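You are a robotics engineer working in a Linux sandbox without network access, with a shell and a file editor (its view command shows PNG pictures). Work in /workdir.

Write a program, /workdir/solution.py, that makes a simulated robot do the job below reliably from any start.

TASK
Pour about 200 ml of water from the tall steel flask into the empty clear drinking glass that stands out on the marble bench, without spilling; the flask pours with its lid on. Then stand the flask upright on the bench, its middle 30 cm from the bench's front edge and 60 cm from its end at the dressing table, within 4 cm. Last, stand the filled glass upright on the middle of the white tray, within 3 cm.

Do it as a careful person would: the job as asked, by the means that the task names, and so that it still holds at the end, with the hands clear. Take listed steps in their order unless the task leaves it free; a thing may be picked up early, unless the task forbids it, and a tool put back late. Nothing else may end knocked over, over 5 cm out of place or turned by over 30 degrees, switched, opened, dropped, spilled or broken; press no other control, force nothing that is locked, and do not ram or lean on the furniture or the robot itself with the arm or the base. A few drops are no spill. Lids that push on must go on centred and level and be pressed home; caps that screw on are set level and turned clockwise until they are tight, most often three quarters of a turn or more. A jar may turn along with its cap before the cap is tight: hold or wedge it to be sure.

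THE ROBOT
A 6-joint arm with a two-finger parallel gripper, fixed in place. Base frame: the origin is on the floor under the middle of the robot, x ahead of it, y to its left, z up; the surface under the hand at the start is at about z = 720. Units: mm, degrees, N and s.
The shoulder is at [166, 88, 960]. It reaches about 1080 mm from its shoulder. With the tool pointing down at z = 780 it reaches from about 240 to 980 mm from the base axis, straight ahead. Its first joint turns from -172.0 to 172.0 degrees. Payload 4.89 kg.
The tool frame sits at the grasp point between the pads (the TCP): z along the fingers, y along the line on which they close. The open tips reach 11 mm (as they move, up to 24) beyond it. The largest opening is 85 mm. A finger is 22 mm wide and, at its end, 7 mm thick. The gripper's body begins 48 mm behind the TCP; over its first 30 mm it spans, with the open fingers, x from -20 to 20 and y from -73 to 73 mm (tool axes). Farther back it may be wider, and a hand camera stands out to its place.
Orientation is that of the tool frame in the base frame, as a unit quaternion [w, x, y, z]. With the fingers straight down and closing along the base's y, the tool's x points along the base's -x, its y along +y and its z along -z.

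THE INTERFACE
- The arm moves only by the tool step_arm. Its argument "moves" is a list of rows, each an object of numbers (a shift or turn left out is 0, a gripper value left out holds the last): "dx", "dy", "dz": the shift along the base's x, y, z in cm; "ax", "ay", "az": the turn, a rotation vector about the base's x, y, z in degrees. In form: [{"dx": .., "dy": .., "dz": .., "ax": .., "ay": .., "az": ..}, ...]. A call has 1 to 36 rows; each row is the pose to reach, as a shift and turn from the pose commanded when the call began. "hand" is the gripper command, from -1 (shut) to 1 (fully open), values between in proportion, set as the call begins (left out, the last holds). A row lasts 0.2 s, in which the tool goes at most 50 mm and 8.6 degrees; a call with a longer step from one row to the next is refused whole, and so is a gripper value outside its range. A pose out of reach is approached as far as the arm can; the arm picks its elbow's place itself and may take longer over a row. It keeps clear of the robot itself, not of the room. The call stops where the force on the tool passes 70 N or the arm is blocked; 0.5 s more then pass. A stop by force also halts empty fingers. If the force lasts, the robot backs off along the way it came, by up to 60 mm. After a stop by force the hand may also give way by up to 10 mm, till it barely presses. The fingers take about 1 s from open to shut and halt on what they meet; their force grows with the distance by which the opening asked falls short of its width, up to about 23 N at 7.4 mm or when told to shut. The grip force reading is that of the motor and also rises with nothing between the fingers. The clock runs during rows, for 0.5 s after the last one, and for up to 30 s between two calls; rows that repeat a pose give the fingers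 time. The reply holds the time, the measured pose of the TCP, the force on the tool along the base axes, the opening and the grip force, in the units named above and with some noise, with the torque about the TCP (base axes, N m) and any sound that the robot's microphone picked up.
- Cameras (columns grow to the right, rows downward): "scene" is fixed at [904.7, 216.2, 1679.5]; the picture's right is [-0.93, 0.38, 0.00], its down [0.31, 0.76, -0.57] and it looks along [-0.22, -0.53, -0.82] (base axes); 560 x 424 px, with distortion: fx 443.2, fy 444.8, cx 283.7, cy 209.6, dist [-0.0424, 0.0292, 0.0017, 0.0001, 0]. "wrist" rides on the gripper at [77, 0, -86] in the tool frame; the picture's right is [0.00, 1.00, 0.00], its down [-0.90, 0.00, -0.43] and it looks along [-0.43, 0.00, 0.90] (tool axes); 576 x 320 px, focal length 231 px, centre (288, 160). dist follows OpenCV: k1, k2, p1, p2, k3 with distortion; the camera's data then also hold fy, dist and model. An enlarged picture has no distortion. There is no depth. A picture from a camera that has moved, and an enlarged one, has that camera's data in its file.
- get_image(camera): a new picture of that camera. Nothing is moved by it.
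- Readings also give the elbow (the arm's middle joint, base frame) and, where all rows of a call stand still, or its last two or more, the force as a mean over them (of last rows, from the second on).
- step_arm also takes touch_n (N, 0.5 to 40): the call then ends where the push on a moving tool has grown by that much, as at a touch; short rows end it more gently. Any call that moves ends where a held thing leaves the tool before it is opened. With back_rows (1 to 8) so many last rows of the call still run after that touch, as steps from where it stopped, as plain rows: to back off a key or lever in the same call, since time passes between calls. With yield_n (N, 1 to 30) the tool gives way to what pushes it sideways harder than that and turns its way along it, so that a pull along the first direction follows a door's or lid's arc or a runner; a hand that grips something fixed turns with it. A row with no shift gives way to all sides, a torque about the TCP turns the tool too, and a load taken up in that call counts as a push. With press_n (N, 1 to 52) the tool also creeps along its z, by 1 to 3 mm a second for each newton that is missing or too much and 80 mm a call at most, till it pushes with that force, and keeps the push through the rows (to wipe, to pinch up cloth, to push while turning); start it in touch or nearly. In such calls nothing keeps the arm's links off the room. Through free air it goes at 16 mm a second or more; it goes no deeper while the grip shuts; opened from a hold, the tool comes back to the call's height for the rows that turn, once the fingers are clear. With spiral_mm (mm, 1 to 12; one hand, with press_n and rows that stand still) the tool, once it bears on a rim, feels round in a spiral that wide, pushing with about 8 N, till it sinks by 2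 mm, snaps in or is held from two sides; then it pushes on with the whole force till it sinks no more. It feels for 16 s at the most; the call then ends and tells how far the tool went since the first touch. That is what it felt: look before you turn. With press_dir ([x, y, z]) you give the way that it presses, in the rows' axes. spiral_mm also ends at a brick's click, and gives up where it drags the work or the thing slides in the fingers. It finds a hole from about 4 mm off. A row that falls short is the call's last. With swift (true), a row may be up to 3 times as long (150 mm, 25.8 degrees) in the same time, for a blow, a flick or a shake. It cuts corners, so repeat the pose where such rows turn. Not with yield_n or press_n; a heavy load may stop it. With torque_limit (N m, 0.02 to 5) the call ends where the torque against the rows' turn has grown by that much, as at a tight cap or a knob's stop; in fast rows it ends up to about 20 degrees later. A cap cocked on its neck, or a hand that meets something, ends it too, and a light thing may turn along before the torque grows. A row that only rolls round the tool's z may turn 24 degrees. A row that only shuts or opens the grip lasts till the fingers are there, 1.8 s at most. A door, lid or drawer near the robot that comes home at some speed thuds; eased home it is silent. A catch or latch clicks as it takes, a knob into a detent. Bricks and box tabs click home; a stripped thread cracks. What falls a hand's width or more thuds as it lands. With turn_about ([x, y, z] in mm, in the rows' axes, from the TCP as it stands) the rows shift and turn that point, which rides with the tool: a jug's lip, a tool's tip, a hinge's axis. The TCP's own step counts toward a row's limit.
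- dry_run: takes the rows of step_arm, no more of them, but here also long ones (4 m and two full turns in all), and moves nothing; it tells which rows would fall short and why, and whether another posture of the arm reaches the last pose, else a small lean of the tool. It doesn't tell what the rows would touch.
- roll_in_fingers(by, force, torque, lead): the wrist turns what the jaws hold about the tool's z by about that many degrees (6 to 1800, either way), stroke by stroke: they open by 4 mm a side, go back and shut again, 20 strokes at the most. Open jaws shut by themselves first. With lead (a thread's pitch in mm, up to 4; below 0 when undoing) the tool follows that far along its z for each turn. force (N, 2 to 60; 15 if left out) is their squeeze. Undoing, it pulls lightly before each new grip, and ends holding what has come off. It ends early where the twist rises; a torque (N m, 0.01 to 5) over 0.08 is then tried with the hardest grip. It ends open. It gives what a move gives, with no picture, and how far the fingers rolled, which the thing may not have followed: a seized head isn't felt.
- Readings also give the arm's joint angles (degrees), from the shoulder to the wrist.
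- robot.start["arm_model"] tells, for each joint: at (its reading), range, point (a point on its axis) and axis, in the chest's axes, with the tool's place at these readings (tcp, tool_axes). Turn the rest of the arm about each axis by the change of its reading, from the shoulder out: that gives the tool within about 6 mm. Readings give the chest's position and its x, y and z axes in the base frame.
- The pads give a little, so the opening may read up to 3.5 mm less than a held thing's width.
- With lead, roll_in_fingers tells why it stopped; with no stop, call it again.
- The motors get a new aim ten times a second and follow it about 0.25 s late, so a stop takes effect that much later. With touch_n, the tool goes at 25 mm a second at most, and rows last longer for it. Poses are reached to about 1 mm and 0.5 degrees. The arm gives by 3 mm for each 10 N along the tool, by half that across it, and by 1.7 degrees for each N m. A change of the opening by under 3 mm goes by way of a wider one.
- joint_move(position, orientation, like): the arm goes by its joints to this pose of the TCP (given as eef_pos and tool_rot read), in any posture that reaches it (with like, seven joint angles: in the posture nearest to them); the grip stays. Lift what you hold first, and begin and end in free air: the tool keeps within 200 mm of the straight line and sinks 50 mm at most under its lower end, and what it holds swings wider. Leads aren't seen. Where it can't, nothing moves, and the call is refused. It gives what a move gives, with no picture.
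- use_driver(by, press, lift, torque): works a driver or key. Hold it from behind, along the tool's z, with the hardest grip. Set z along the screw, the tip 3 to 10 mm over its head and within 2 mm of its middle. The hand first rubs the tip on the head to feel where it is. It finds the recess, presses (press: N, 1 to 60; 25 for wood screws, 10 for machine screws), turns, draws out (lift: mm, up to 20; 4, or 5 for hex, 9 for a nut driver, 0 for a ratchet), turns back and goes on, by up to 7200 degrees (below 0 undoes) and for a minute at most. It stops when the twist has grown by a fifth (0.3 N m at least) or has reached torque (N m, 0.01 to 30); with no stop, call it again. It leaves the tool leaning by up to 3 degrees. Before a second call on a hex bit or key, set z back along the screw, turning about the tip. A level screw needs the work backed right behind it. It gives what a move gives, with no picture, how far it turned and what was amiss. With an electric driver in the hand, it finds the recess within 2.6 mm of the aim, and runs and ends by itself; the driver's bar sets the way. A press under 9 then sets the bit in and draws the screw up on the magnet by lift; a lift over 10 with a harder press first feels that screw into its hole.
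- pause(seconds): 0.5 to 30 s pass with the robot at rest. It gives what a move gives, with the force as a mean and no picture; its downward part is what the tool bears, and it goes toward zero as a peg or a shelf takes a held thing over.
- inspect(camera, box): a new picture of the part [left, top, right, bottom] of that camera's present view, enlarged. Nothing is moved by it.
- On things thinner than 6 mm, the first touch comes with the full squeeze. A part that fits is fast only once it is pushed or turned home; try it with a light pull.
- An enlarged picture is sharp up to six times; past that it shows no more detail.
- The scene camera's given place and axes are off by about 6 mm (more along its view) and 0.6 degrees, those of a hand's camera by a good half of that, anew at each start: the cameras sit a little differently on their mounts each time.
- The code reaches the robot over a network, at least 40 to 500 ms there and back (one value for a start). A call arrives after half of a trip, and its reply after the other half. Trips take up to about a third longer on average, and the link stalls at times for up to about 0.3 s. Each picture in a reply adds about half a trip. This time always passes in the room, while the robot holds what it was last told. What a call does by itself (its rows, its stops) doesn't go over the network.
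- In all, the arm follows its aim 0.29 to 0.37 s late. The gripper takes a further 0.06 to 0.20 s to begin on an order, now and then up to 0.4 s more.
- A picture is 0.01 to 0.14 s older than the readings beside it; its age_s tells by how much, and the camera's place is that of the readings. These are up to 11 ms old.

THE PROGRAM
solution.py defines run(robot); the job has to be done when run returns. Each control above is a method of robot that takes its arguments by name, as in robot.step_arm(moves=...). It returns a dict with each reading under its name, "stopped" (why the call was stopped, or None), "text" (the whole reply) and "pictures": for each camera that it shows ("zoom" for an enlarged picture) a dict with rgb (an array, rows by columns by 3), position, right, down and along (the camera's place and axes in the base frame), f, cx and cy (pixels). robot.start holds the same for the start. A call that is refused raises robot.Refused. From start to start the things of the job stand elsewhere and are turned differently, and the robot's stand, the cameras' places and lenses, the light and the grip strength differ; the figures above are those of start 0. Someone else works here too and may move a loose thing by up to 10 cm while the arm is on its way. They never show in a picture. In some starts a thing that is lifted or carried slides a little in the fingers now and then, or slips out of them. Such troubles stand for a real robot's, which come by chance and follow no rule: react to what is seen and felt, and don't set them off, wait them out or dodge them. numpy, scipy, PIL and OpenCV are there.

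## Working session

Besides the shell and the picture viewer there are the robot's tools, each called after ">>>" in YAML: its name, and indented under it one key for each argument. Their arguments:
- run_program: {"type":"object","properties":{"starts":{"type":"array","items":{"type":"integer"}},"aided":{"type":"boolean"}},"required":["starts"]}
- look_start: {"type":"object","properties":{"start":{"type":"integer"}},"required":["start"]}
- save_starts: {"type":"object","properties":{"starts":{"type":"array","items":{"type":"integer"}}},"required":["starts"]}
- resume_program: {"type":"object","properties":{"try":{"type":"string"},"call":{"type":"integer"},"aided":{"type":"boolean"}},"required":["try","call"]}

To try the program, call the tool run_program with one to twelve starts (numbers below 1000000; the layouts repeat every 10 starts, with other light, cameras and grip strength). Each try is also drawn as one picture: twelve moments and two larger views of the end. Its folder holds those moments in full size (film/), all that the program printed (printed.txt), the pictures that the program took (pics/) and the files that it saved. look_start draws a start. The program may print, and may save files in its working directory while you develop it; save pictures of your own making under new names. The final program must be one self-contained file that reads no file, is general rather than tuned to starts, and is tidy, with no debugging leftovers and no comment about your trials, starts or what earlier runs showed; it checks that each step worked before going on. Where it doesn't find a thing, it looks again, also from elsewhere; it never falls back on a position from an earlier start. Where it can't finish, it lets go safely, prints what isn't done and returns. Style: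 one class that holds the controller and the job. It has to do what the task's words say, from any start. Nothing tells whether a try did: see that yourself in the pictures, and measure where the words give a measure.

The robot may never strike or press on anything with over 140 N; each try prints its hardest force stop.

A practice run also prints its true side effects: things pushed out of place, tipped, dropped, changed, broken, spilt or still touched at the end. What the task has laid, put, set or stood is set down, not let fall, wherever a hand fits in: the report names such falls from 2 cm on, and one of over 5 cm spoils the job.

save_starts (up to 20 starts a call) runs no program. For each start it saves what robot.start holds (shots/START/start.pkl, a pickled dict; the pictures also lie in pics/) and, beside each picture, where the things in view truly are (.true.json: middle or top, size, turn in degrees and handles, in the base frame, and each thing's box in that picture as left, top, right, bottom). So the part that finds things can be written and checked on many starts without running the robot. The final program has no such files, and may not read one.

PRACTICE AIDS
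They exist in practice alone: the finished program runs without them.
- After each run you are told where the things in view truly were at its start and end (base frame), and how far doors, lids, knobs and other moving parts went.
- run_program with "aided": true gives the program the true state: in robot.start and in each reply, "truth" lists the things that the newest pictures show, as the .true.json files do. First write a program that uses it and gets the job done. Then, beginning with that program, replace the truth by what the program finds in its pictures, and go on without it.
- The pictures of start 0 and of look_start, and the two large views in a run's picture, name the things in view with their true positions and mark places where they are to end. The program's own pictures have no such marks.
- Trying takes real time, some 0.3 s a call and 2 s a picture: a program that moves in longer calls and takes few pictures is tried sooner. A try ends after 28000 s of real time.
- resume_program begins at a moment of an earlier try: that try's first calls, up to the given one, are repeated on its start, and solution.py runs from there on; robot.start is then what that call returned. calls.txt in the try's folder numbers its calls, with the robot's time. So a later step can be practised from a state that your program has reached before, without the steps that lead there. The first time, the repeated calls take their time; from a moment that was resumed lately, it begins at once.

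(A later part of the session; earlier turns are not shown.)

```bash
cd /workdir/dev && ls -la && cat mk.sh && cat head.py && cat look.py && cat vision.py
```

```text
total 188
drwxr-xr-x 3 agent agent  4096 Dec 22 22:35 .
drwxr-xr-x 7 agent agent  4096 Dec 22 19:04 ..
drwxr-xr-x 2 agent agent  4096 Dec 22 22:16 __pycache__
-rw-r--r-- 1 agent agent  3795 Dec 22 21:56 aided.py
-rw-r--r-- 1 agent agent  4511 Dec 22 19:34 base.py
-rw-r--r-- 1 agent agent  1123 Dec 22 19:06 cam.py
-rw-r--r-- 1 agent agent  3018 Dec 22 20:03 fake.py
-rw-r--r-- 1 agent agent  6058 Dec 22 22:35 head.py
-rw-r--r-- 1 agent agent 54783 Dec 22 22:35 job.py
-rw-r--r-- 1 agent agent  1895 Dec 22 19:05 kin.py
-rw-r--r-- 1 agent agent  5208 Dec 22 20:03 look.py
-rw-r--r-- 1 agent agent    75 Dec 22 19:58 mk.sh
-rw-r--r-- 1 agent agent   447 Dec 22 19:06 mont.py
-rw-r--r-- 1 agent agent 13807 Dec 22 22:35 motion.py
-rw-r--r-- 1 agent agent     1 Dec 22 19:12 n.txt
-rw-r--r-- 1 agent agent  1007 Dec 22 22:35 off.py
-rw-r--r-- 1 agent agent   785 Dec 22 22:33 show.py
-rw-r--r-- 1 agent agent     2 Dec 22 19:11 t.txt
-rw-r--r-- 1 agent agent   726 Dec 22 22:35 t_cal.py
-rw-r--r-- 1 agent agent 20351 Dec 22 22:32 tasks.py
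-rw-r--r-- 1 agent agent   534 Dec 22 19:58 truth.py
-rw-r--r-- 1 agent agent  9359 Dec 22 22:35 vision.py
cd /workdir/dev; cat head.py motion.py look.py vision.py tasks.py > job.py
"""Pour a glass of water from the flask, stand the flask at its place, put the glass on the tray.

The flask is too wide for the jaws and too heavy for a pinch on its handle, so both fingers go
through the handle's loop from the side and spread. It is poured by rolling the wrist, and the
water is measured by the weight that the flask loses.

A hand pose is [x, y, z, heading, pitch, roll] in mm and degrees. At pitch 0 and roll 0 the
fingers lie level along the heading, with the camera on top. A thing's place is [x, y, heading].
"""
import itertools

import cv2
import numpy as np
from scipy.optimize import least_squares
from scipy.spatial.transform import Rotation, Slerp

UP = np.array([0.0, 0.0, 1.0])
BENCH_Z = 720.0

# The job. The flask's place is given along the bench from its end, and in from its front edge.
POUR_ML = 200.0
FLASK_PLACE = (600.0, 300.0)
ML_PER_NEWTON = 101.9

# The flask: heights above its foot, and distances from its axis towards the handle.
FLASK_RADIUS, LID_RADIUS = 57.0, 58.5
COLLAR_FOOT, COLLAR_TOP, LID_TOP = 238.0, 292.0, 314.0
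LOOP_OUT, LOOP_UP, LOOP_DEPTH = 79.0, 212.0, 8.0     # where the TCP sits in the handle's loop
LIP_FROM_TCP = (155.0, 78.0)                         # of the held flask: towards the spout, and up
UPRIGHT_LEVER, LEAN_PER_MM = 76.5, 0.35              # its weight's lever in the hand tells how it leans
FLASK_MIDDLE_OUT = 7.0
ML_PER_DEGREE = 90.0                                 # the most that one more degree of tilt pours
DRY_TILT = 60.0                                      # nothing runs out at this tilt
# Parts by which it can be turned: bearing from the handle, distance, height, half width, longest
# stroke, and how far the flask walks outwards and sideways for each radian that it turns.
PUSH_PARTS = ((0.0, 88.0, 270.0, 12.5, 45.0, (35.0, 24.0)),
              (180.0, 66.0, 281.0, 10.0, 25.0, (26.0, 40.0)))

GLASS_RADIUS, GLASS_HEIGHT = 35.0, 132.0
GLASS_TAPER = 0.09                                   # its width grows by so much for each mm of height
GLASS_GRIPS = ((15.0, 64.0), (0.0, 80.0), (30.0, 70.0))       # pitch of the hand, height of the grip
TRAY_HALF, TRAY_RIM, TRAY_FLOOR = (148.5, 115.5), 19.0, 4.0
LIFT = 32.0                                          # a thing is lifted so far off what it stands on
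HEIGHTS = {"flask": LID_TOP, "glass": GLASS_HEIGHT, "tray": TRAY_RIM}

BENCH_SIZE = (1250.0, 780.0)                         # the part of it that is searched
END_SKEW = 0.035                                     # its end is not quite square to its front edge
MOUNT_ERRORS = np.array([3.0, 3.0, 4.0, 0.35, 0.35, 0.35, 6.0, 6.0, 10.0, 0.6, 0.6, 0.6])     # wrist, scene
# Fixed furniture as boxes in the bench's frame: wall, dressing table, television stand and set.
FURNITURE = np.array([[(-3000, 790, -720), (3000, 3000, 3000)],
                      [(-3000, 230, -720), (-25, 3000, 320)],
                      [(950, 390, -720), (3000, 3000, 220)],
                      [(1150, 200, -720), (3000, 3000, 900)]], float)

# The arm: where its first two axes meet, and its link lengths.
ARM_BASE = np.array([60.0, 0.0, 960.0])
UPPER_ARM, FOREARM, WRIST_SIDE, WRIST_LINK, TOOL_LENGTH = 425.0, 392.0, 134.0, 100.0, 242.0
LEVEL_HAND = Rotation.from_matrix([[0, 0, 1], [0, -1, 0], [1, 0, 0]])
TRAVEL_Z = BENCH_Z + 430.0
FREE, LADEN, NEAR, GENTLE, CREEP = (40, 7), (20, 3), (8, 2), (3, 1), (1.5, 1)     # mm and degrees a row
SAFE, AMPLE = 15.0, 45.0                             # least and best margin of a planned move
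STAND_OFF = 100.0                                    # how far before a grip the hand comes down
HEADINGS = np.arange(0.0, 360.0, 10.0)
# Views over the bench: bearing and reach of the hand, its heading from that bearing, pitch, roll.
SURVEY_Z = BENCH_Z + 510.0
STEEP_VIEWS = ((25, 500, -50, 85, 180), (-20, 500, 45, 85, 180))
SLANT_VIEWS = ((-22, 580, -10, 35, 0), (-10, 640, 25, 28, -35), (22, 660, -50, 35, 20), (18, 560, 0, 35, 0))


def unit(v):
    return v / np.maximum(np.linalg.norm(v, axis=-1, keepdims=True), 1e-9)


def bearing(degrees):
    """Level unit vectors for these headings."""
    a = np.radians(degrees)
    return np.stack([np.cos(a), np.sin(a), np.zeros_like(a)], -1)


def heading_of(v):
    return np.degrees(np.arctan2(v[..., 1], v[..., 0]))


def wrap(degrees, middle=0.0):
    return (degrees - middle + 180.0) % 360.0 - 180.0 + middle


def apart(a, b):
    return np.linalg.norm(a[:2] - b[:2])


def on_bench(xy, height=0.0):
    xy = np.asarray(xy, float)[..., :2]
    return np.concatenate([xy, np.full(xy.shape[:-1] + (1,), BENCH_Z + height)], -1)


def turn_of(poses):
    return Rotation.from_euler("ZYX", np.asarray(poses)[..., 3:], degrees=True) * LEVEL_HAND


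def shifted(pose, ahead=0.0, up=0.0):
    """The pose moved along its fingers and upwards."""
    return np.r_[pose[:3] + ahead * turn_of(pose).apply(UP) + up * UP, pose[3:]]


class Job:
    """The controller and the job. A step that cannot be done raises RuntimeError."""

    def __init__(self, robot):
        self.robot = robot
        self.reply = robot.start
        self.aim = self.measured()                   # the pose last commanded: place and turn
        self.pose = None                             # the same as a hand pose, once the wrist is level
        self.mounts = {"wrist": np.zeros(6), "scene": np.zeros(6)}      # camera corrections
        self.scene = robot.start["pictures"]["scene"]
        self.bench = None                            # its front corner and the heading of its front edge
        self.places = dict.fromkeys(HEIGHTS)
        self.load = None                             # "flask", "glass" or None
        self.taken_at = None                         # the pose in which the load was gripped
        self.held_width = self.held_weight = None    # the opening and the weight of that grip
        self.side = 1                                # 1: the handle is to the hand's right, -1: left
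        self.full_weight = None                      # of the flask before the pour
        self.poured = 0.0

    # ------------------------------------------------------------------ looking

    def robot_spheres(self, camera, pose, load, side):
        """Centres and radii of the spheres that cover what of the robot and its load a camera can see."""
        held = np.vstack([self.load_spheres(load, side), self.hand_spheres(self.reply["grip_width"])])
        if camera == "wrist":
            return self.carried(pose, held[:-3])[0], held[:-3, 3]
        _, arm, radii = self.arm_shape(pose)
        return np.vstack([arm[0], self.carried(pose, held)[0]]), np.r_[radii, held[:, 3]]

    @staticmethod
    def hidden(eye, points, centres, radii):
        """Which of the points lie behind one of the spheres."""
        rays, offsets = points - eye, centres - eye
        along = np.clip(unit(rays) @ offsets.T, 0.0, np.linalg.norm(rays, axis=-1, keepdims=True))
        return (np.sum(offsets ** 2, 1) - along ** 2 < radii ** 2).any(-1)

    def look(self, name=None, cameras=("wrist", "scene")):
        """New views; with a name, the scene is enlarged round where that thing was last seen."""
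        views = []
        for camera in cameras:
            box = None
            if name and camera == "scene":
                reach = 250.0 if name == "tray" else 175.0
                middle = on_bench(self.places[name], max(HEIGHTS[name] - 60.0, 0.0))
                u, v = self.pixels(self.scene, middle)
                half = reach * self.scene["f"] / np.linalg.norm(middle - self.scene["position"])
                height, width = self.scene["rgb"].shape[:2]
                box = np.clip([u - half, v - half, u + half, v + half], 0, [width, height] * 2)
                box = box.astype(int).tolist() if min(box[2:] - box[:2]) > 20 else None
            reply = self.robot.inspect(camera=camera, box=box) if box else self.robot.get_image(camera=camera)
            views.append(self.view_of(camera, reply["pictures"]["zoom" if box else camera]))
        return views

    def look_from(self, facing, stations, cameras):
        views = []
        for turn, reach, heading, pitch, roll in stations:
            pose = np.r_[bearing(facing + turn)[:2] * reach, SURVEY_Z, facing + turn + heading, pitch, roll]
            self.must_follow(pose, FREE)
            views += self.look(cameras=cameras)
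        return views

    def survey(self):
        """Look over the bench from several sides, correct the cameras, find the bench and the things."""
        eye, along = np.array(self.scene["position"]), np.array(self.scene["along"])
        facing = heading_of(eye + along * (BENCH_Z - eye[2]) / along[2] + self.aim[0]) - 5.0
        rise = np.linspace(0.0, max(SURVEY_Z - self.aim[0][2], 0.0), 9)[1:]
        self.reply = self.robot.step_arm(moves=[{"dz": z / 10.0} for z in rise.tolist()], hand=1.0)
        self.aim = self.aim[0] + rise[-1] * UP, self.aim[1]
        views = self.look_from(facing, STEEP_VIEWS, ("wrist",))
        self.level_wrist(facing)
        for aside in (0.0, 20.0, -20.0):
            fresh = self.look_from(facing + aside, SLANT_VIEWS, ("wrist", "scene"))
            views += fresh
            self.calibrate(views)
            self.bench = self.find_bench(views)
            if self.bench is not None:
                self.places = {name: self.find(name, fresh if aside else views) for name in self.places}
                if all(place is not None for place in self.places.values()):
                    return
        missing = [name for name, place in self.places.items() if place is None]
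        raise RuntimeError(f"the {'bench' if self.bench is None else missing[0]} was not found")

    def still_there(self, name):
        """Look at a thing and correct its place. If it has been moved, find it anew and tell so."""
        old = self.places[name]
        new = self.find(name, self.look(name), old)
        if new is not None:
            self.places[name] = new
            if apart(new, old) < 20.0 and (name != "flask" or abs(wrap(new[2] - old[2])) < 12.0):
                return True
        self.search(name)
        return False

    def search(self, name):
        """Find a thing by looking at it from two sides or more."""
        old = self.places[name]
        pitch, roll = self.pose[4:] if self.load else (25.0, 0.0)
        back = 340.0 if self.load else 180.0
        poses = [np.r_[on_bench(old, 470.0) - back * bearing(h), h, pitch, roll] for h in HEADINGS[::2]]
        poses = [pose for pose in poses if self.margin(pose, self.load) >= SAFE]
        views = []
        for count in range(5):
            poses.sort(key=lambda pose: abs(wrap(pose[3] - self.pose[3])))
            pose = next((pose for pose in poses if self.route(self.pose, pose, self.load)[0] >= SAFE), None)
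            if pose is not None:
                poses = [other for other in poses if abs(wrap(other[3] - pose[3])) > 25.0]
                self.travel(pose)
            views = views[-4:] + self.look(name if count < 2 else None)
            new = self.find(name, views, old if count < 2 else None) if count else None
            if new is not None:
                self.places[name] = new
                return
        raise RuntimeError(f"the {name} was not found")

    # ------------------------------------------------------------------ seeing

    @staticmethod
    def pixels(camera, points):
        """Where points of the base frame lie in a camera's picture."""
        axes = np.array([camera["right"], camera["down"], camera["along"]])
        x, y, depth = np.moveaxis((points - np.asarray(camera["position"])) @ axes.T, -1, 0)
        x, y = x / np.maximum(depth, 1e-3), y / np.maximum(depth, 1e-3)
        if camera.get("dist") is not None:
            k1, k2, p1, p2, k3 = camera["dist"]
            x, y = np.clip(x, -2.0, 2.0), np.clip(y, -2.0, 2.0)
            r2 = np.minimum(x * x + y * y, 1.5)
            grow = 1 + r2 * (k1 + r2 * (k2 + r2 * k3))
            x, y = x * grow + 2 * p1 * x * y + p2 * (r2 + 2 * x * x), y * grow + p1 * (r2 + 2 * y * y) + 2 * p2 * x * y
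        return np.stack([camera["f"] * x + camera["cx"], camera.get("fy", camera["f"]) * y + camera["cy"]], -1)

    @staticmethod
    def corrected(camera, mount):
        """A camera shifted (mm) and turned (degrees) along its own axes."""
        axes = np.array([camera["right"], camera["down"], camera["along"]])
        right, down, along = Rotation.from_rotvec(mount[3:], degrees=True).as_matrix().T @ axes
        return {**camera, "position": camera["position"] + mount[:3] @ axes, "right": right, "down": down,
                "along": along}

    def view_of(self, name, picture):
        """A picture's corrected camera, its brightness, yellowness and thin dark lines, and the robot in it."""
        red, green, blue = cv2.split(np.log(cv2.GaussianBlur(np.float32(picture["rgb"]), (0, 0), 0.6) + 8.0))
        light = 0.6 * red + 0.4 * green
        lines = np.minimum(cv2.morphologyEx(light, cv2.MORPH_BLACKHAT, np.ones((5, 5), np.uint8)), 0.25)
        return {**self.corrected(picture, self.mounts[name]), "name": name, "given": picture, "light": light,
                "yellow": cv2.GaussianBlur(light - blue, (0, 0), 0.6), "lines": lines,
                "robot": self.robot_spheres(name, self.pose, self.load, self.side)}

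    def unhidden(self, view, name=None):
        """The view with NaN wherever the robot, the flask or the dressing table may hide the named thing."""
        height, width = view["light"].shape
        u, v = np.meshgrid(np.arange(2.0, width, 4.0), np.arange(2.0, height, 4.0))
        rays = np.stack([(u - view["cx"]) / view["f"], (v - view["cy"]) / view["f"], 1.0 + 0 * u], -1)
        rays, eye = rays @ np.array([view["right"], view["down"], view["along"]]), view["position"]
        hidden = self.hidden(eye, eye + 3000.0 * rays, *view["robot"])
        if name != "flask" and self.load != "flask" and self.places["flask"] is not None:
            body = np.linspace(on_bench(self.places["flask"], 40.0), on_bench(self.places["flask"], 285.0), 8)
            hidden |= self.hidden(eye, eye + 3000.0 * rays, body, np.full(8, 64.0))
        if self.bench is not None:
            low, high = FURNITURE[1]
            reach = (BENCH_Z + high[2] - 30.0 - eye[2]) / np.minimum(rays[..., 2:], -1e-3)
            local = self.in_bench_frame(eye + reach * rays)
            hidden |= (reach[..., 0] > 0) & (local[..., 0] < high[0]) & (local[..., 1] > low[1])
        hidden = cv2.resize(np.uint8(hidden), (width, height), interpolation=cv2.INTER_NEAREST) > 0
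        return {**view, **{key: np.where(hidden, np.float32("nan"), view[key]) for key in ("light", "yellow", "lines")}}

    def in_bench_frame(self, points):
        return (points - on_bench(self.bench)) @ np.stack([*bearing(self.bench[2] + np.array([0, 90])), UP], 1)

    def bench_grid(self, step, height, low=(0.0, 0.0), high=BENCH_SIZE):
        """Points at a height above a part of the bench, as the pixels of a picture from straight above."""
        grid = np.stack(np.meshgrid(np.arange(low[0], high[0], step), np.arange(low[1], high[1], step)), -1)
        return on_bench(self.bench, height) + grid @ bearing(self.bench[2] + np.array([0, 90]))

    def sample(self, view, key, points):
        """The values of a view at points (rows by columns by 3); NaN where it does not show them."""
        where = np.float32(np.clip(self.pixels(view, points), -10.0, 1e4) - 0.5)
        return cv2.remap(view[key], where, None, cv2.INTER_LINEAR, borderValue=np.nan)

    def calibrate(self, views):
        """Correct both cameras' mounts, so that the marble's pattern lies at one place in all views."""
        step, size, reach = 2.5, 32, 9
        grid = self.bench_grid(step, 0.0)
        used = [view for view in views if view["name"] == "wrist"] + [v for v in views if v["name"] == "scene"][:2]
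        maps = [self.sample(self.unhidden(view), "light", grid) for view in used]
        maps = [np.clip(cv2.GaussianBlur(m, (7, 7), 1.0) - cv2.GaussianBlur(m, (15, 15), 4.0), -0.04, 0.04)
                for m in maps]
        pairs, points = [], []
        for a, b in itertools.combinations(range(len(used)), 2):
            for row, column in itertools.product(*(range(reach, n - size - reach, 24) for n in grid.shape[:2])):
                patch = maps[a][row:row + size, column:column + size]
                field = maps[b][row - reach:row + size + reach, column - reach:column + size + reach]
                if used[a]["name"] == "scene" or np.isnan(patch.sum() + field.sum()):
                    continue
                fit = cv2.matchTemplate(field, patch, cv2.TM_CCOEFF_NORMED)
                i, j = np.unravel_index(fit.argmax(), fit.shape)
                if fit[i, j] > 0.55 and 0 < i < 2 * reach and 0 < j < 2 * reach:
                    shift = [k - reach + (f[2] - f[0]) / (4 * f[1] - 2 * f[0] - 2 * f[2] + 1e-6)
                             for k, f in ((i, fit[i - 1:i + 2, j]), (j, fit[i, j - 1:j + 2]))]
                    middle = grid[row:row + size, column:column + size].mean((0, 1))
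                    pairs.append((a, b))
                    points.append((middle, middle + shift @ (np.array([grid[1, 0], grid[0, 1]]) - grid[0, 0])))
        if len(pairs) < 20:
            return
        pairs, points = np.array(pairs), np.array(points)
        keys = ("right", "down", "along")
        rays = np.einsum("nkij,nkj->nki", np.array([[view[key] for key in keys] for view in used])[pairs],
                         points - np.array([view["position"] for view in used])[pairs])

        def misfit(mounts):
            cameras = [self.corrected(view["given"], mounts[6:] if view["name"] == "scene" else mounts[:6])
                       for view in used]
            eyes = np.array([camera["position"] for camera in cameras])[pairs]
            sights = np.einsum("nki,nkij->nkj", rays, np.array([[c[key] for key in keys] for c in cameras])[pairs])
            hits = eyes + sights * (BENCH_Z - eyes[..., 2:]) / sights[..., 2:]
            return np.r_[(hits[:, 0] - hits[:, 1])[:, :2].ravel(), 0.7 * mounts / MOUNT_ERRORS]

        mounts = least_squares(misfit, np.zeros(12), loss="soft_l1", f_scale=2.0).x
        mounts = least_squares(misfit, mounts, loss="cauchy", f_scale=1.2).x
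        self.debug = pairs, misfit(mounts)[:-12].reshape(-1, 2), misfit(0 * mounts)[:-12].reshape(-1, 2)
        self.mounts = {"wrist": mounts[:6], "scene": mounts[6:]}
        for view in views:
            view.update(self.corrected(view["given"], self.mounts[view["name"]]))

    def find_bench(self, views):
        """The bench's place, from its front edge and its end, where the marble meets the dark floor."""
        step, half = 4.0, 1200.0
        grid = on_bench(np.stack(np.meshgrid(*[np.arange(-half, half, step)] * 2), -1))
        maps = np.array([self.sample(self.unhidden(view), "light", grid) for view in views if view["name"] == "wrist"])
        top = np.float32(np.ma.median(np.ma.masked_invalid(maps), 0).filled(np.nan))

        def contrast(points, inward, reaches):
            total = 0.0
            for reach in reaches:
                inside, outside = (cv2.remap(top, np.float32((points + s * reach * inward)[..., :2] + half) / step,
                                             None, cv2.INTER_LINEAR, borderValue=np.nan) for s in (1, -1))
                total += np.nan_to_num(np.clip(inside - outside, -0.8, 0.8) / 0.8 - 0.3).sum(1)
            return total / len(reaches)

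        heading, distance = 0.0, 400.0
        for turns, shifts, reaches in ((np.arange(0, 360, 2.0), np.arange(-300, 300, 10.0), (20, 40)),
                                       (np.arange(-3, 3, 0.2), np.arange(-30, 30, 1.5), (3, 8, 20))):
            lines = np.array(list(itertools.product(heading + turns, distance + shifts)))
            along, inward = (bearing(lines[:, :1] + turn) for turn in (0.0, 90.0))
            front = contrast(lines[:, 1:, None] * inward + np.arange(-800, 800, 25.0)[:, None] * along, inward, reaches)
            heading, distance = lines[front.argmax()]
        along, inward = bearing(heading + np.array([0, 90]))
        corners = distance * inward + np.arange(-1100.0, 200.0, 1.5)[:, None] * along
        depths = np.arange(20.0, 400.0, 12.0)[:, None]
        end = contrast(corners[:, None] + depths * inward - END_SKEW * (depths - FLASK_PLACE[1]) * along, along,
                       (3, 8, 20))
        self.debug_bench = front.max(), end.max()
        return np.r_[corners[end.argmax(), :2], heading] if front.max() > 8.0 and end.max() > 4.0 else None
```

```bash
cd /workdir/dev && cat tasks.py
```

```text
    # ------------------------------------------------------------------ taking up and setting down

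    def grip_margin(self, pose, name, place, side=None):
        """The room for reaching in to a thing at that place and lifting it, or for the reverse."""
        room = self.margin(self.between(shifted(pose, -STAND_OFF), pose), spare=name, **{name: place})
        return room if room < 0 else min(room, self.margin(self.between(pose, shifted(pose, up=LIFT)), name, side))

    def take_margin(self, pose, name, place, side=None):
        room = self.grip_margin(pose, name, place, side)
        return room if room < 0 else min(room, self.route(self.pose, shifted(pose, -STAND_OFF), **{name: place})[0])

    def put_margin(self, start, pose, name, place, side=None):
        room = self.grip_margin(pose, name, place, side)
        if room < 0:
            return room
        back = shifted(pose, -STAND_OFF)
        return min(room, self.route(shifted(start, up=LIFT), shifted(pose, up=LIFT), name, side)[0],
                   self.route(back, back, **{name: place})[0])

    def take(self, name, grip_pose, openings, widths, least_weight):
        """Reach in, grip and lift a thing. False, with the hand clear again, if that did not work."""
        self.set_hand(openings[0])
        if not self.travel(shifted(grip_pose(), -STAND_OFF), watch=name):
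            return False
        self.must_follow(shifted(grip_pose(), -0.65 * STAND_OFF), NEAR)
        if not self.still_there(name):
            return False
        pose, self.aim = grip_pose(), (self.measured()[0], self.aim[1])
        self.must_follow(shifted(pose, -0.65 * STAND_OFF), NEAR)
        if self.follow(pose, GENTLE, touch_n=2.0) and widths[0] < self.set_hand(openings[1]) < widths[1]:
            self.load, self.taken_at, self.held_width = name, pose, self.reply["grip_width"]
            self.follow(shifted(pose, up=LIFT), GENTLE)
            self.held_weight = self.weigh(2.0)
            if self.held_weight > least_weight and abs(self.reply["grip_width"] - self.held_width) < 2.5:
                return True
            self.set_down()
        else:
            self.let_go(openings[0])
        self.search(name)
        return False

    def set_down(self):
        """Lower the load until it stands, and let go of it."""
        weight = self.weigh(1.0)
        if weight > 1.0:
            if self.load == "flask":                 # it may have swung in the fingers: bring it upright
                lever = 1000.0 * np.linalg.norm(self.reply["moment"][:2]) / weight
                lean = np.clip(LEAN_PER_MM * (UPRIGHT_LEVER - lever), 0.0, 7.0)
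                self.follow(np.r_[self.pose[:5], self.side * (90.0 + lean)], GENTLE)
            self.follow(np.r_[self.pose[:2], self.taken_at[2] - 8.0, self.pose[3:]], CREEP, touch_n=0.6 * weight)
            for _ in range(8):
                if self.weigh(1.0) < 0.4 * weight:
                    break
                self.follow(shifted(self.pose, up=-1.0), NEAR)
        self.let_go(55.0 if self.load == "flask" else 85.0)

    def let_go(self, opening):
        """Open the grip and draw back, first giving way to a handle that leans on the fingers."""
        self.set_hand(opening)
        self.load = None
        self.follow(np.r_[self.pose[:5], 90.0 * round(self.pose[5] / 90.0)], GENTLE)
        across, ahead = turn_of(self.pose).apply([(1, 0, 0), (0, 0, 1)])
        clear, way = self.pose[:3] @ ahead - STAND_OFF, 0.0
        for _ in range(30):
            push = self.feel(1.0) @ across
            if abs(push) > 0.7 or way:
                step, way = np.sign(push if abs(push) > 0.7 else way), np.sign(push) * (abs(push) > 0.7)
                self.follow(self.pose + np.r_[2.0 * step * across, 0.0, 0.0, 0.0], NEAR)
            elif self.follow(shifted(self.pose, clear - self.pose[:3] @ ahead), GENTLE, touch_n=1.5):
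                return
        raise RuntimeError("the fingers do not come free")

    # ------------------------------------------------------------------ the flask

    @staticmethod
    def loop_pose(flask, side):
        """The pose with both fingers through the handle's loop."""
        heading = flask[2] + 90.0 * side
        place = on_bench(flask, LOOP_UP) + LOOP_OUT * bearing(flask[2]) + LOOP_DEPTH * bearing(heading)
        return np.r_[place, heading, 0.0, 90.0 * side]

    @staticmethod
    def push_poses(flask, turn, part, skew):
        """Poses in which the shut fingertips come up to the handle or the spout and push it round."""
        offset, out, up, half_width, stroke, walk = part
        way = np.sign(turn)
        angles = np.linspace(0.0, min(abs(turn), stroke), 12)
        radial, forward = (bearing(flask[2] + offset + way * (angles + a)) for a in (0.0, 90.0))
        walked = np.cumsum(walk[0] * radial + walk[1] * forward, 0) * np.radians(angles[1])
        tips = on_bench(flask, up) + walked - walked[0] + out * radial - half_width * forward
        headings = heading_of(forward) + way * skew
        return np.c_[tips - 24.0 * bearing(headings), headings, 0 * angles, 0 * angles + 90.0 * way]

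    def plan_push(self, turn):
        """The margin, the part and the skew of the best stroke that turns the flask that way."""
        plans = []
        for part, skew in itertools.product(PUSH_PARTS, (20.0, 10.0, 30.0, 40.0)):
            poses = self.push_poses(self.places["flask"], turn, part, skew)
            plans.append((min(self.margin(poses, spare="flask"),
                              self.route(self.pose, shifted(poses[0], -STAND_OFF))[0]), part, skew))
        return max(plans, key=lambda plan: min(plan[0], 2 * SAFE))

    def turn_flask(self, turn):
        _, part, skew = self.plan_push(turn)
        self.set_hand(0.0)
        if self.travel(shifted(self.push_poses(self.places["flask"], turn, part, skew)[0], -STAND_OFF), "flask"):
            poses = self.push_poses(self.places["flask"], turn, part, skew)
            self.must_follow(shifted(poses[0], -0.6 * STAND_OFF), NEAR)
            self.follow(poses, GENTLE, touch_n=12.0)
            self.must_follow(shifted(self.pose, -0.8 * STAND_OFF), NEAR)
            self.places["flask"] = self.places["flask"] + (0.0, 0.0, wrap(self.pose[3] - poses[0, 3]))
            self.set_hand(85.0)
            self.search("flask")

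    def plan_hook(self, to_pour):
        """The side from which to take the flask, and by how much it has to be turned first."""
        plans = []
        for turn, side in itertools.product(sorted(range(-150, 151, 10), key=abs), (1, -1)):
            cost = 20.0 + 0.5 * abs(turn) if turn else 0.0
            if plans and max(plans)[0] >= 2 * SAFE - cost:
                break
            place = self.places["flask"] + (0.0, 0.0, turn)
            pose = self.loop_pose(place, side)
            room = self.take_margin(pose, "flask", place, side)
            if room >= SAFE and turn:
                room = min(room, 2 * self.plan_push(turn)[0])
            if room >= SAFE:
                room = min(room, 2 * SAFE, 2 * self.plan_stand(pose, side)[0])
            if room >= SAFE and (not to_pour or self.plan_pour(pose, side)[0] >= SAFE):
                plans.append((room - cost, side, turn))
        if not plans:
            raise RuntimeError("the flask's handle cannot be reached")
        return max(plans)[1:]

    def take_flask(self, to_pour):
        for _ in range(10):
            self.side, turn = self.plan_hook(to_pour)
            if turn:
                self.turn_flask(turn + np.sign(turn) * 5.0)
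            elif self.take("flask", lambda: self.loop_pose(self.places["flask"], self.side),
                           (55.0, 85.0), (68.0, 82.0), 6.0):
                return
        raise RuntimeError("the flask could not be taken")

    def flask_goal(self):
        along, inward = bearing(self.bench[2] + np.array([0, 90]))[:, :2]
        return self.bench[:2] + FLASK_PLACE[0] * along + FLASK_PLACE[1] * inward

    def plan_stand(self, start, side):
        """The margin and the place for the flask at its goal, best with the handle away from the glass."""
        goal, plans = self.flask_goal(), []
        away = unit(goal - self.places["glass"][:2])
        for give in (0.0, 22.0):
            for heading in HEADINGS[::2]:
                handle = bearing(heading)[:2]
                place = np.r_[goal + give * away - FLASK_MIDDLE_OUT * handle, heading]
                room = self.put_margin(start, self.loop_pose(place, side), "flask", place, side)
                plans.append((room + 4.0 * handle @ away, room, place))
            best = max(plans, key=lambda plan: plan[0])
            if best[1] >= SAFE:
                break
        return best[1:]

    def stand_flask(self):
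        """Stand the flask at its goal, and see that it is there."""
        for _ in range(4):
            if self.load == "flask":
                place = self.plan_stand(self.pose, self.side)[1]
                self.travel(shifted(self.loop_pose(place, self.side), up=LIFT))
                self.places["flask"] = place
                self.set_down()
            self.still_there("flask")
            place = self.places["flask"]
            if apart(place[:2] + FLASK_MIDDLE_OUT * bearing(place[2])[:2], self.flask_goal()) < 28.0:
                return
            self.take_flask(to_pour=False)
        raise RuntimeError("the flask does not stay at its place")

    # ------------------------------------------------------------------ pouring

    def pour_poses(self, heading, side, tilts, lip=None):
        """Poses that keep the lip (tool frame) over the glass, and bring it down as the flask tilts."""
        lip = (-LIP_FROM_TCP[0], -side * LIP_FROM_TCP[1], -14.0) if lip is None else lip
        tilts = np.atleast_1d(tilts)
        poses = np.zeros((len(tilts), 6)) + (0.0, 0.0, 0.0, heading, 0.0, 0.0)
        poses[:, 5] = side * (90.0 - tilts)
        heights = GLASS_HEIGHT + np.interp(tilts, (0, 66, 70), (325, 40, 22))
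        poses[:, :3] = (on_bench(self.places["glass"]) - 8.0 * bearing(heading + 90.0 * side)
                        + heights[:, None] * UP - turn_of(poses).apply(lip))
        return poses

    def rim_in_sight(self, pose, side):
        """The share of the glass's rim that the scene camera sees past the arm and the flask."""
        rim = on_bench(self.places["glass"], GLASS_HEIGHT) + GLASS_RADIUS * bearing(HEADINGS)
        spheres = self.robot_spheres("scene", pose, "flask", side)
        return 1.0 - self.hidden(np.array(self.scene["position"]), rim, *spheres).mean()

    def plan_pour(self, start, side):
        """The worth and the heading of the best pour: with room, and the glass in the scene camera's sight."""
        plans = [(-np.inf, 0.0)]
        for heading in HEADINGS:
            poses = self.pour_poses(heading, side, np.linspace(0.0, 88.0, 12))
            over = self.margin(poses, "flask", side, spare="glass")
            if over > 0:
                room = min(over, self.route(start, poses[0], "flask", side)[0])
                sight = self.rim_in_sight(poses[0], side) + 2 * self.rim_in_sight(poses[9], side)
                plans.append((room + sight * min(2.0 * (over - SAFE), 20.0) * (room >= SAFE), heading))
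        return max(plans)

    def felt_lip(self):
        """The lip in the commanded tool frame, from how the hand sags and where the load's weight acts."""
        place, turn = self.measured()
        force, moment = (np.array(self.reply[key]) for key in ("contact_force", "moment"))
        lever = 1000.0 * np.cross(force, moment) / (force @ force)
        depth = np.clip(lever @ turn.apply(UP) - 7.0, -32.0, 2.0)
        lip = place + turn.apply((-LIP_FROM_TCP[0], -self.side * LIP_FROM_TCP[1], depth))
        return self.aim[1].inv().apply(lip - self.aim[0])

    def pour(self):
        for _ in range(6):
            if self.load != "flask":
                self.take_flask(to_pour=True)
            worth, heading = self.plan_pour(self.pose, self.side)
            if worth < SAFE / 3:
                raise RuntimeError("there is no room to pour")
            self.travel(self.pour_poses(heading, self.side, 0.0)[0])
            if not self.glass_stays():
                self.search("glass")
                continue
            try:
                self.must_follow(self.pour_poses(heading, self.side, np.linspace(0.0, DRY_TILT, 13)), (12.0, 2.0))
                done = self.run_water(heading)
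            finally:
                tilts = np.linspace(90.0 - abs(self.pose[5]), 0.0, 13)
                self.must_follow(self.pose + self.pour_poses(heading, self.side, tilts)
                                 - self.pour_poses(heading, self.side, tilts[0]), (12.0, 2.0))
            if done:
                return
            self.search("glass")
        raise RuntimeError("the glass does not stay under the spout")

    def glass_stays(self):
        """Whether the glass is still under the spout, as far as the scene camera can see it."""
        old = self.places["glass"]
        new = self.find("glass", self.look("glass", ("scene",)), old)
        if new is None:
            return self.rim_in_sight(self.pose, self.side) < 0.5
        self.places["glass"] = new if apart(new, old) > 6.0 else old
        return apart(new, old) < 10.0

    def run_water(self, heading):
        """Tilt on by small steps until the flask has lost the water's weight. False if the glass moves."""
        def tilt_to(tilt, speed):
            tilts = np.linspace(90.0 - abs(self.pose[5]), tilt, 5)[1:]
            self.must_follow(self.pour_poses(heading, self.side, tilts, lip), speed)

        def weigh_poured(seconds):
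            self.weigh(3.0)
            self.poured = (self.full_weight - self.weigh(seconds)) * ML_PER_NEWTON

        self.weigh(3.0)
        weight, lip = self.weigh(20.0), self.felt_lip()
        self.full_weight = self.full_weight or weight
        tilt = max(np.degrees(np.arctan(3.13 + 0.26 * (17.7 - weight))) - 2.0, DRY_TILT)
        for _ in range(4):
            while self.poured < POUR_ML - 10.0:
                if tilt > 92.0:
                    raise RuntimeError(f"the flask gave only {self.poured:.0f} ml")
                lip = 0.6 * lip + 0.4 * self.felt_lip()
                if not self.glass_stays():
                    return False
                tilt_to(tilt, (3.0, 0.5))
                weigh_poured(5.0)
                tilt += np.clip((POUR_ML - self.poured) / ML_PER_DEGREE, 0.15, 1.0)
            tilt_to(DRY_TILT, (5.0, 1.0))
            weigh_poured(20.0)
            if self.poured > POUR_ML - 15.0:
                break
        return True

    # ------------------------------------------------------------------ the glass

    @staticmethod
    def glass_pose(place, heading, pitch, height):
        return np.r_[on_bench(place, height), heading, pitch, 0.0]

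    def plan_serve(self, start):
        """The margin and the pose for setting the glass, gripped as in start, on the tray's middle."""
        tray, plans = self.places["tray"], []
        for heading in HEADINGS:
            pose = self.glass_pose(tray, heading, start[4], start[2] - BENCH_Z + TRAY_FLOOR)
            room = self.put_margin(start, pose, "glass", tray)
            plans.append((room - 0.03 * abs(wrap(heading - start[3])), room, pose))
        return max(plans, key=lambda plan: plan[0])[1:]

    def take_glass(self):
        for _ in range(6):
            self.still_there("tray")
            plans = []
            for grip in GLASS_GRIPS:
                poses = [self.glass_pose(self.places["glass"], heading, *grip) for heading in HEADINGS]
                takes = [(self.take_margin(pose, "glass", self.places["glass"]), pose) for pose in poses]
                outward = heading_of(self.places["tray"])
                takes.sort(key=lambda take: 0.03 * abs(wrap(take[1][3] - outward)) - take[0])
                plans += [(min(room, self.plan_serve(pose)[0]), pose[3], *grip) for room, pose in takes[:6:2]]
                room, *grip = max(plans, key=lambda plan: plan[0])
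                if room >= SAFE:
                    break
            if room < SAFE / 3:
                raise RuntimeError("there is no room to carry the glass to the tray")
            if self.take("glass", lambda: self.glass_pose(self.places["glass"], *grip), (85.0, 0.0), (58.0, 76.0), 1.2):
                return
        raise RuntimeError("the glass could not be taken")

    def carry_glass(self, end):
        """Carry the glass to the pose by short stretches, raising it by as much as it slides down in the fingers."""
        room, legs = self.route(self.pose, end, "glass")
        if room < SAFE / 3:
            raise RuntimeError("there is no free way for the glass")
        path = np.vstack(legs)
        stretch = np.cumsum(np.linalg.norm(np.diff(path, axis=0), axis=1)) // 20.0
        raised = 0.0
        for pose in path[1:][np.r_[np.diff(stretch) > 0, True]]:
            for _ in range(6):
                arrived = self.follow(shifted(pose, up=raised), (5.0, 1.5), touch_n=2.0)
                wider = self.reply["grip_width"] - self.held_width
                if wider < -8.0:
                    return False
                if wider > 0.45 or not arrived and abs(self.weigh(1.0) - self.held_weight) > 1.5:
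                    slid = np.clip(wider / GLASS_TAPER, 8.0, LIFT)
                    self.held_width, raised = self.reply["grip_width"], raised + slid
                    self.follow(shifted(self.pose, up=slid), GENTLE)
                elif arrived:
                    break
            else:
                raise RuntimeError("the glass meets something on its way")
        return True

    def bring_glass(self):
        """Carry the glass over the tray's middle. False if it slips out on the way."""
        for _ in range(5):
            pose = self.plan_serve(self.taken_at)[1]
            if not self.carry_glass(np.r_[pose[:2], self.pose[2], pose[3:]]):
                return False
            tray = self.find("tray", self.look("tray"), self.places["tray"])
            if tray is None:
                self.carry_glass(np.r_[self.taken_at[:2], self.pose[2], self.taken_at[3:]])
                return False
            self.places["tray"] = tray
            if apart(self.places["tray"], pose) < 6.0:
                return True
        raise RuntimeError("the tray does not stay in its place")

    def serve_glass(self):
        """Stand the glass on the middle of the tray, and see that it is there."""
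        for _ in range(4):
            self.take_glass()
            self.bring_glass()
            self.places["glass"] = np.r_[self.pose[:2], 0.0]
            self.set_down()
            self.search("glass")
            self.still_there("tray")
            if apart(self.places["glass"], self.places["tray"]) < 18.0:
                return
        raise RuntimeError("the glass does not stay on the middle of the tray")

    # ------------------------------------------------------------------ the job

    def clear_away(self):
        """Put back what the hand still holds, and lift the hand clear."""
        if self.load:
            self.travel(shifted(self.taken_at, up=LIFT))
            self.set_down()
        if self.pose is not None and self.pose[2] < TRAVEL_Z:
            if not self.follow(np.r_[self.pose[:2], TRAVEL_Z, self.pose[3:]], NEAR, touch_n=4.0):
                raise RuntimeError("it catches on something")

    def run(self):
        steps = [("finding the things", self.survey), ("pouring the water", self.pour),
                 ("standing the flask at its place", self.stand_flask),
                 ("standing the glass on the tray", self.serve_glass),
                 ("checking the flask's place", self.stand_flask)]
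        try:
            while steps:
                steps[0][1]()
                steps.pop(0)
            print(f"Done: {self.poured:.0f} ml poured, the flask at its place, the glass on the tray.")
        except (RuntimeError, self.robot.Refused) as trouble:
            print(f"Stopped, because {trouble}. Not done: {', '.join(text for text, _ in steps)}.")
        try:
            self.clear_away()
        except (RuntimeError, self.robot.Refused) as trouble:
            print(f"The hand is not clear, because {trouble}.")


def run(robot):
    Job(robot).run()
```

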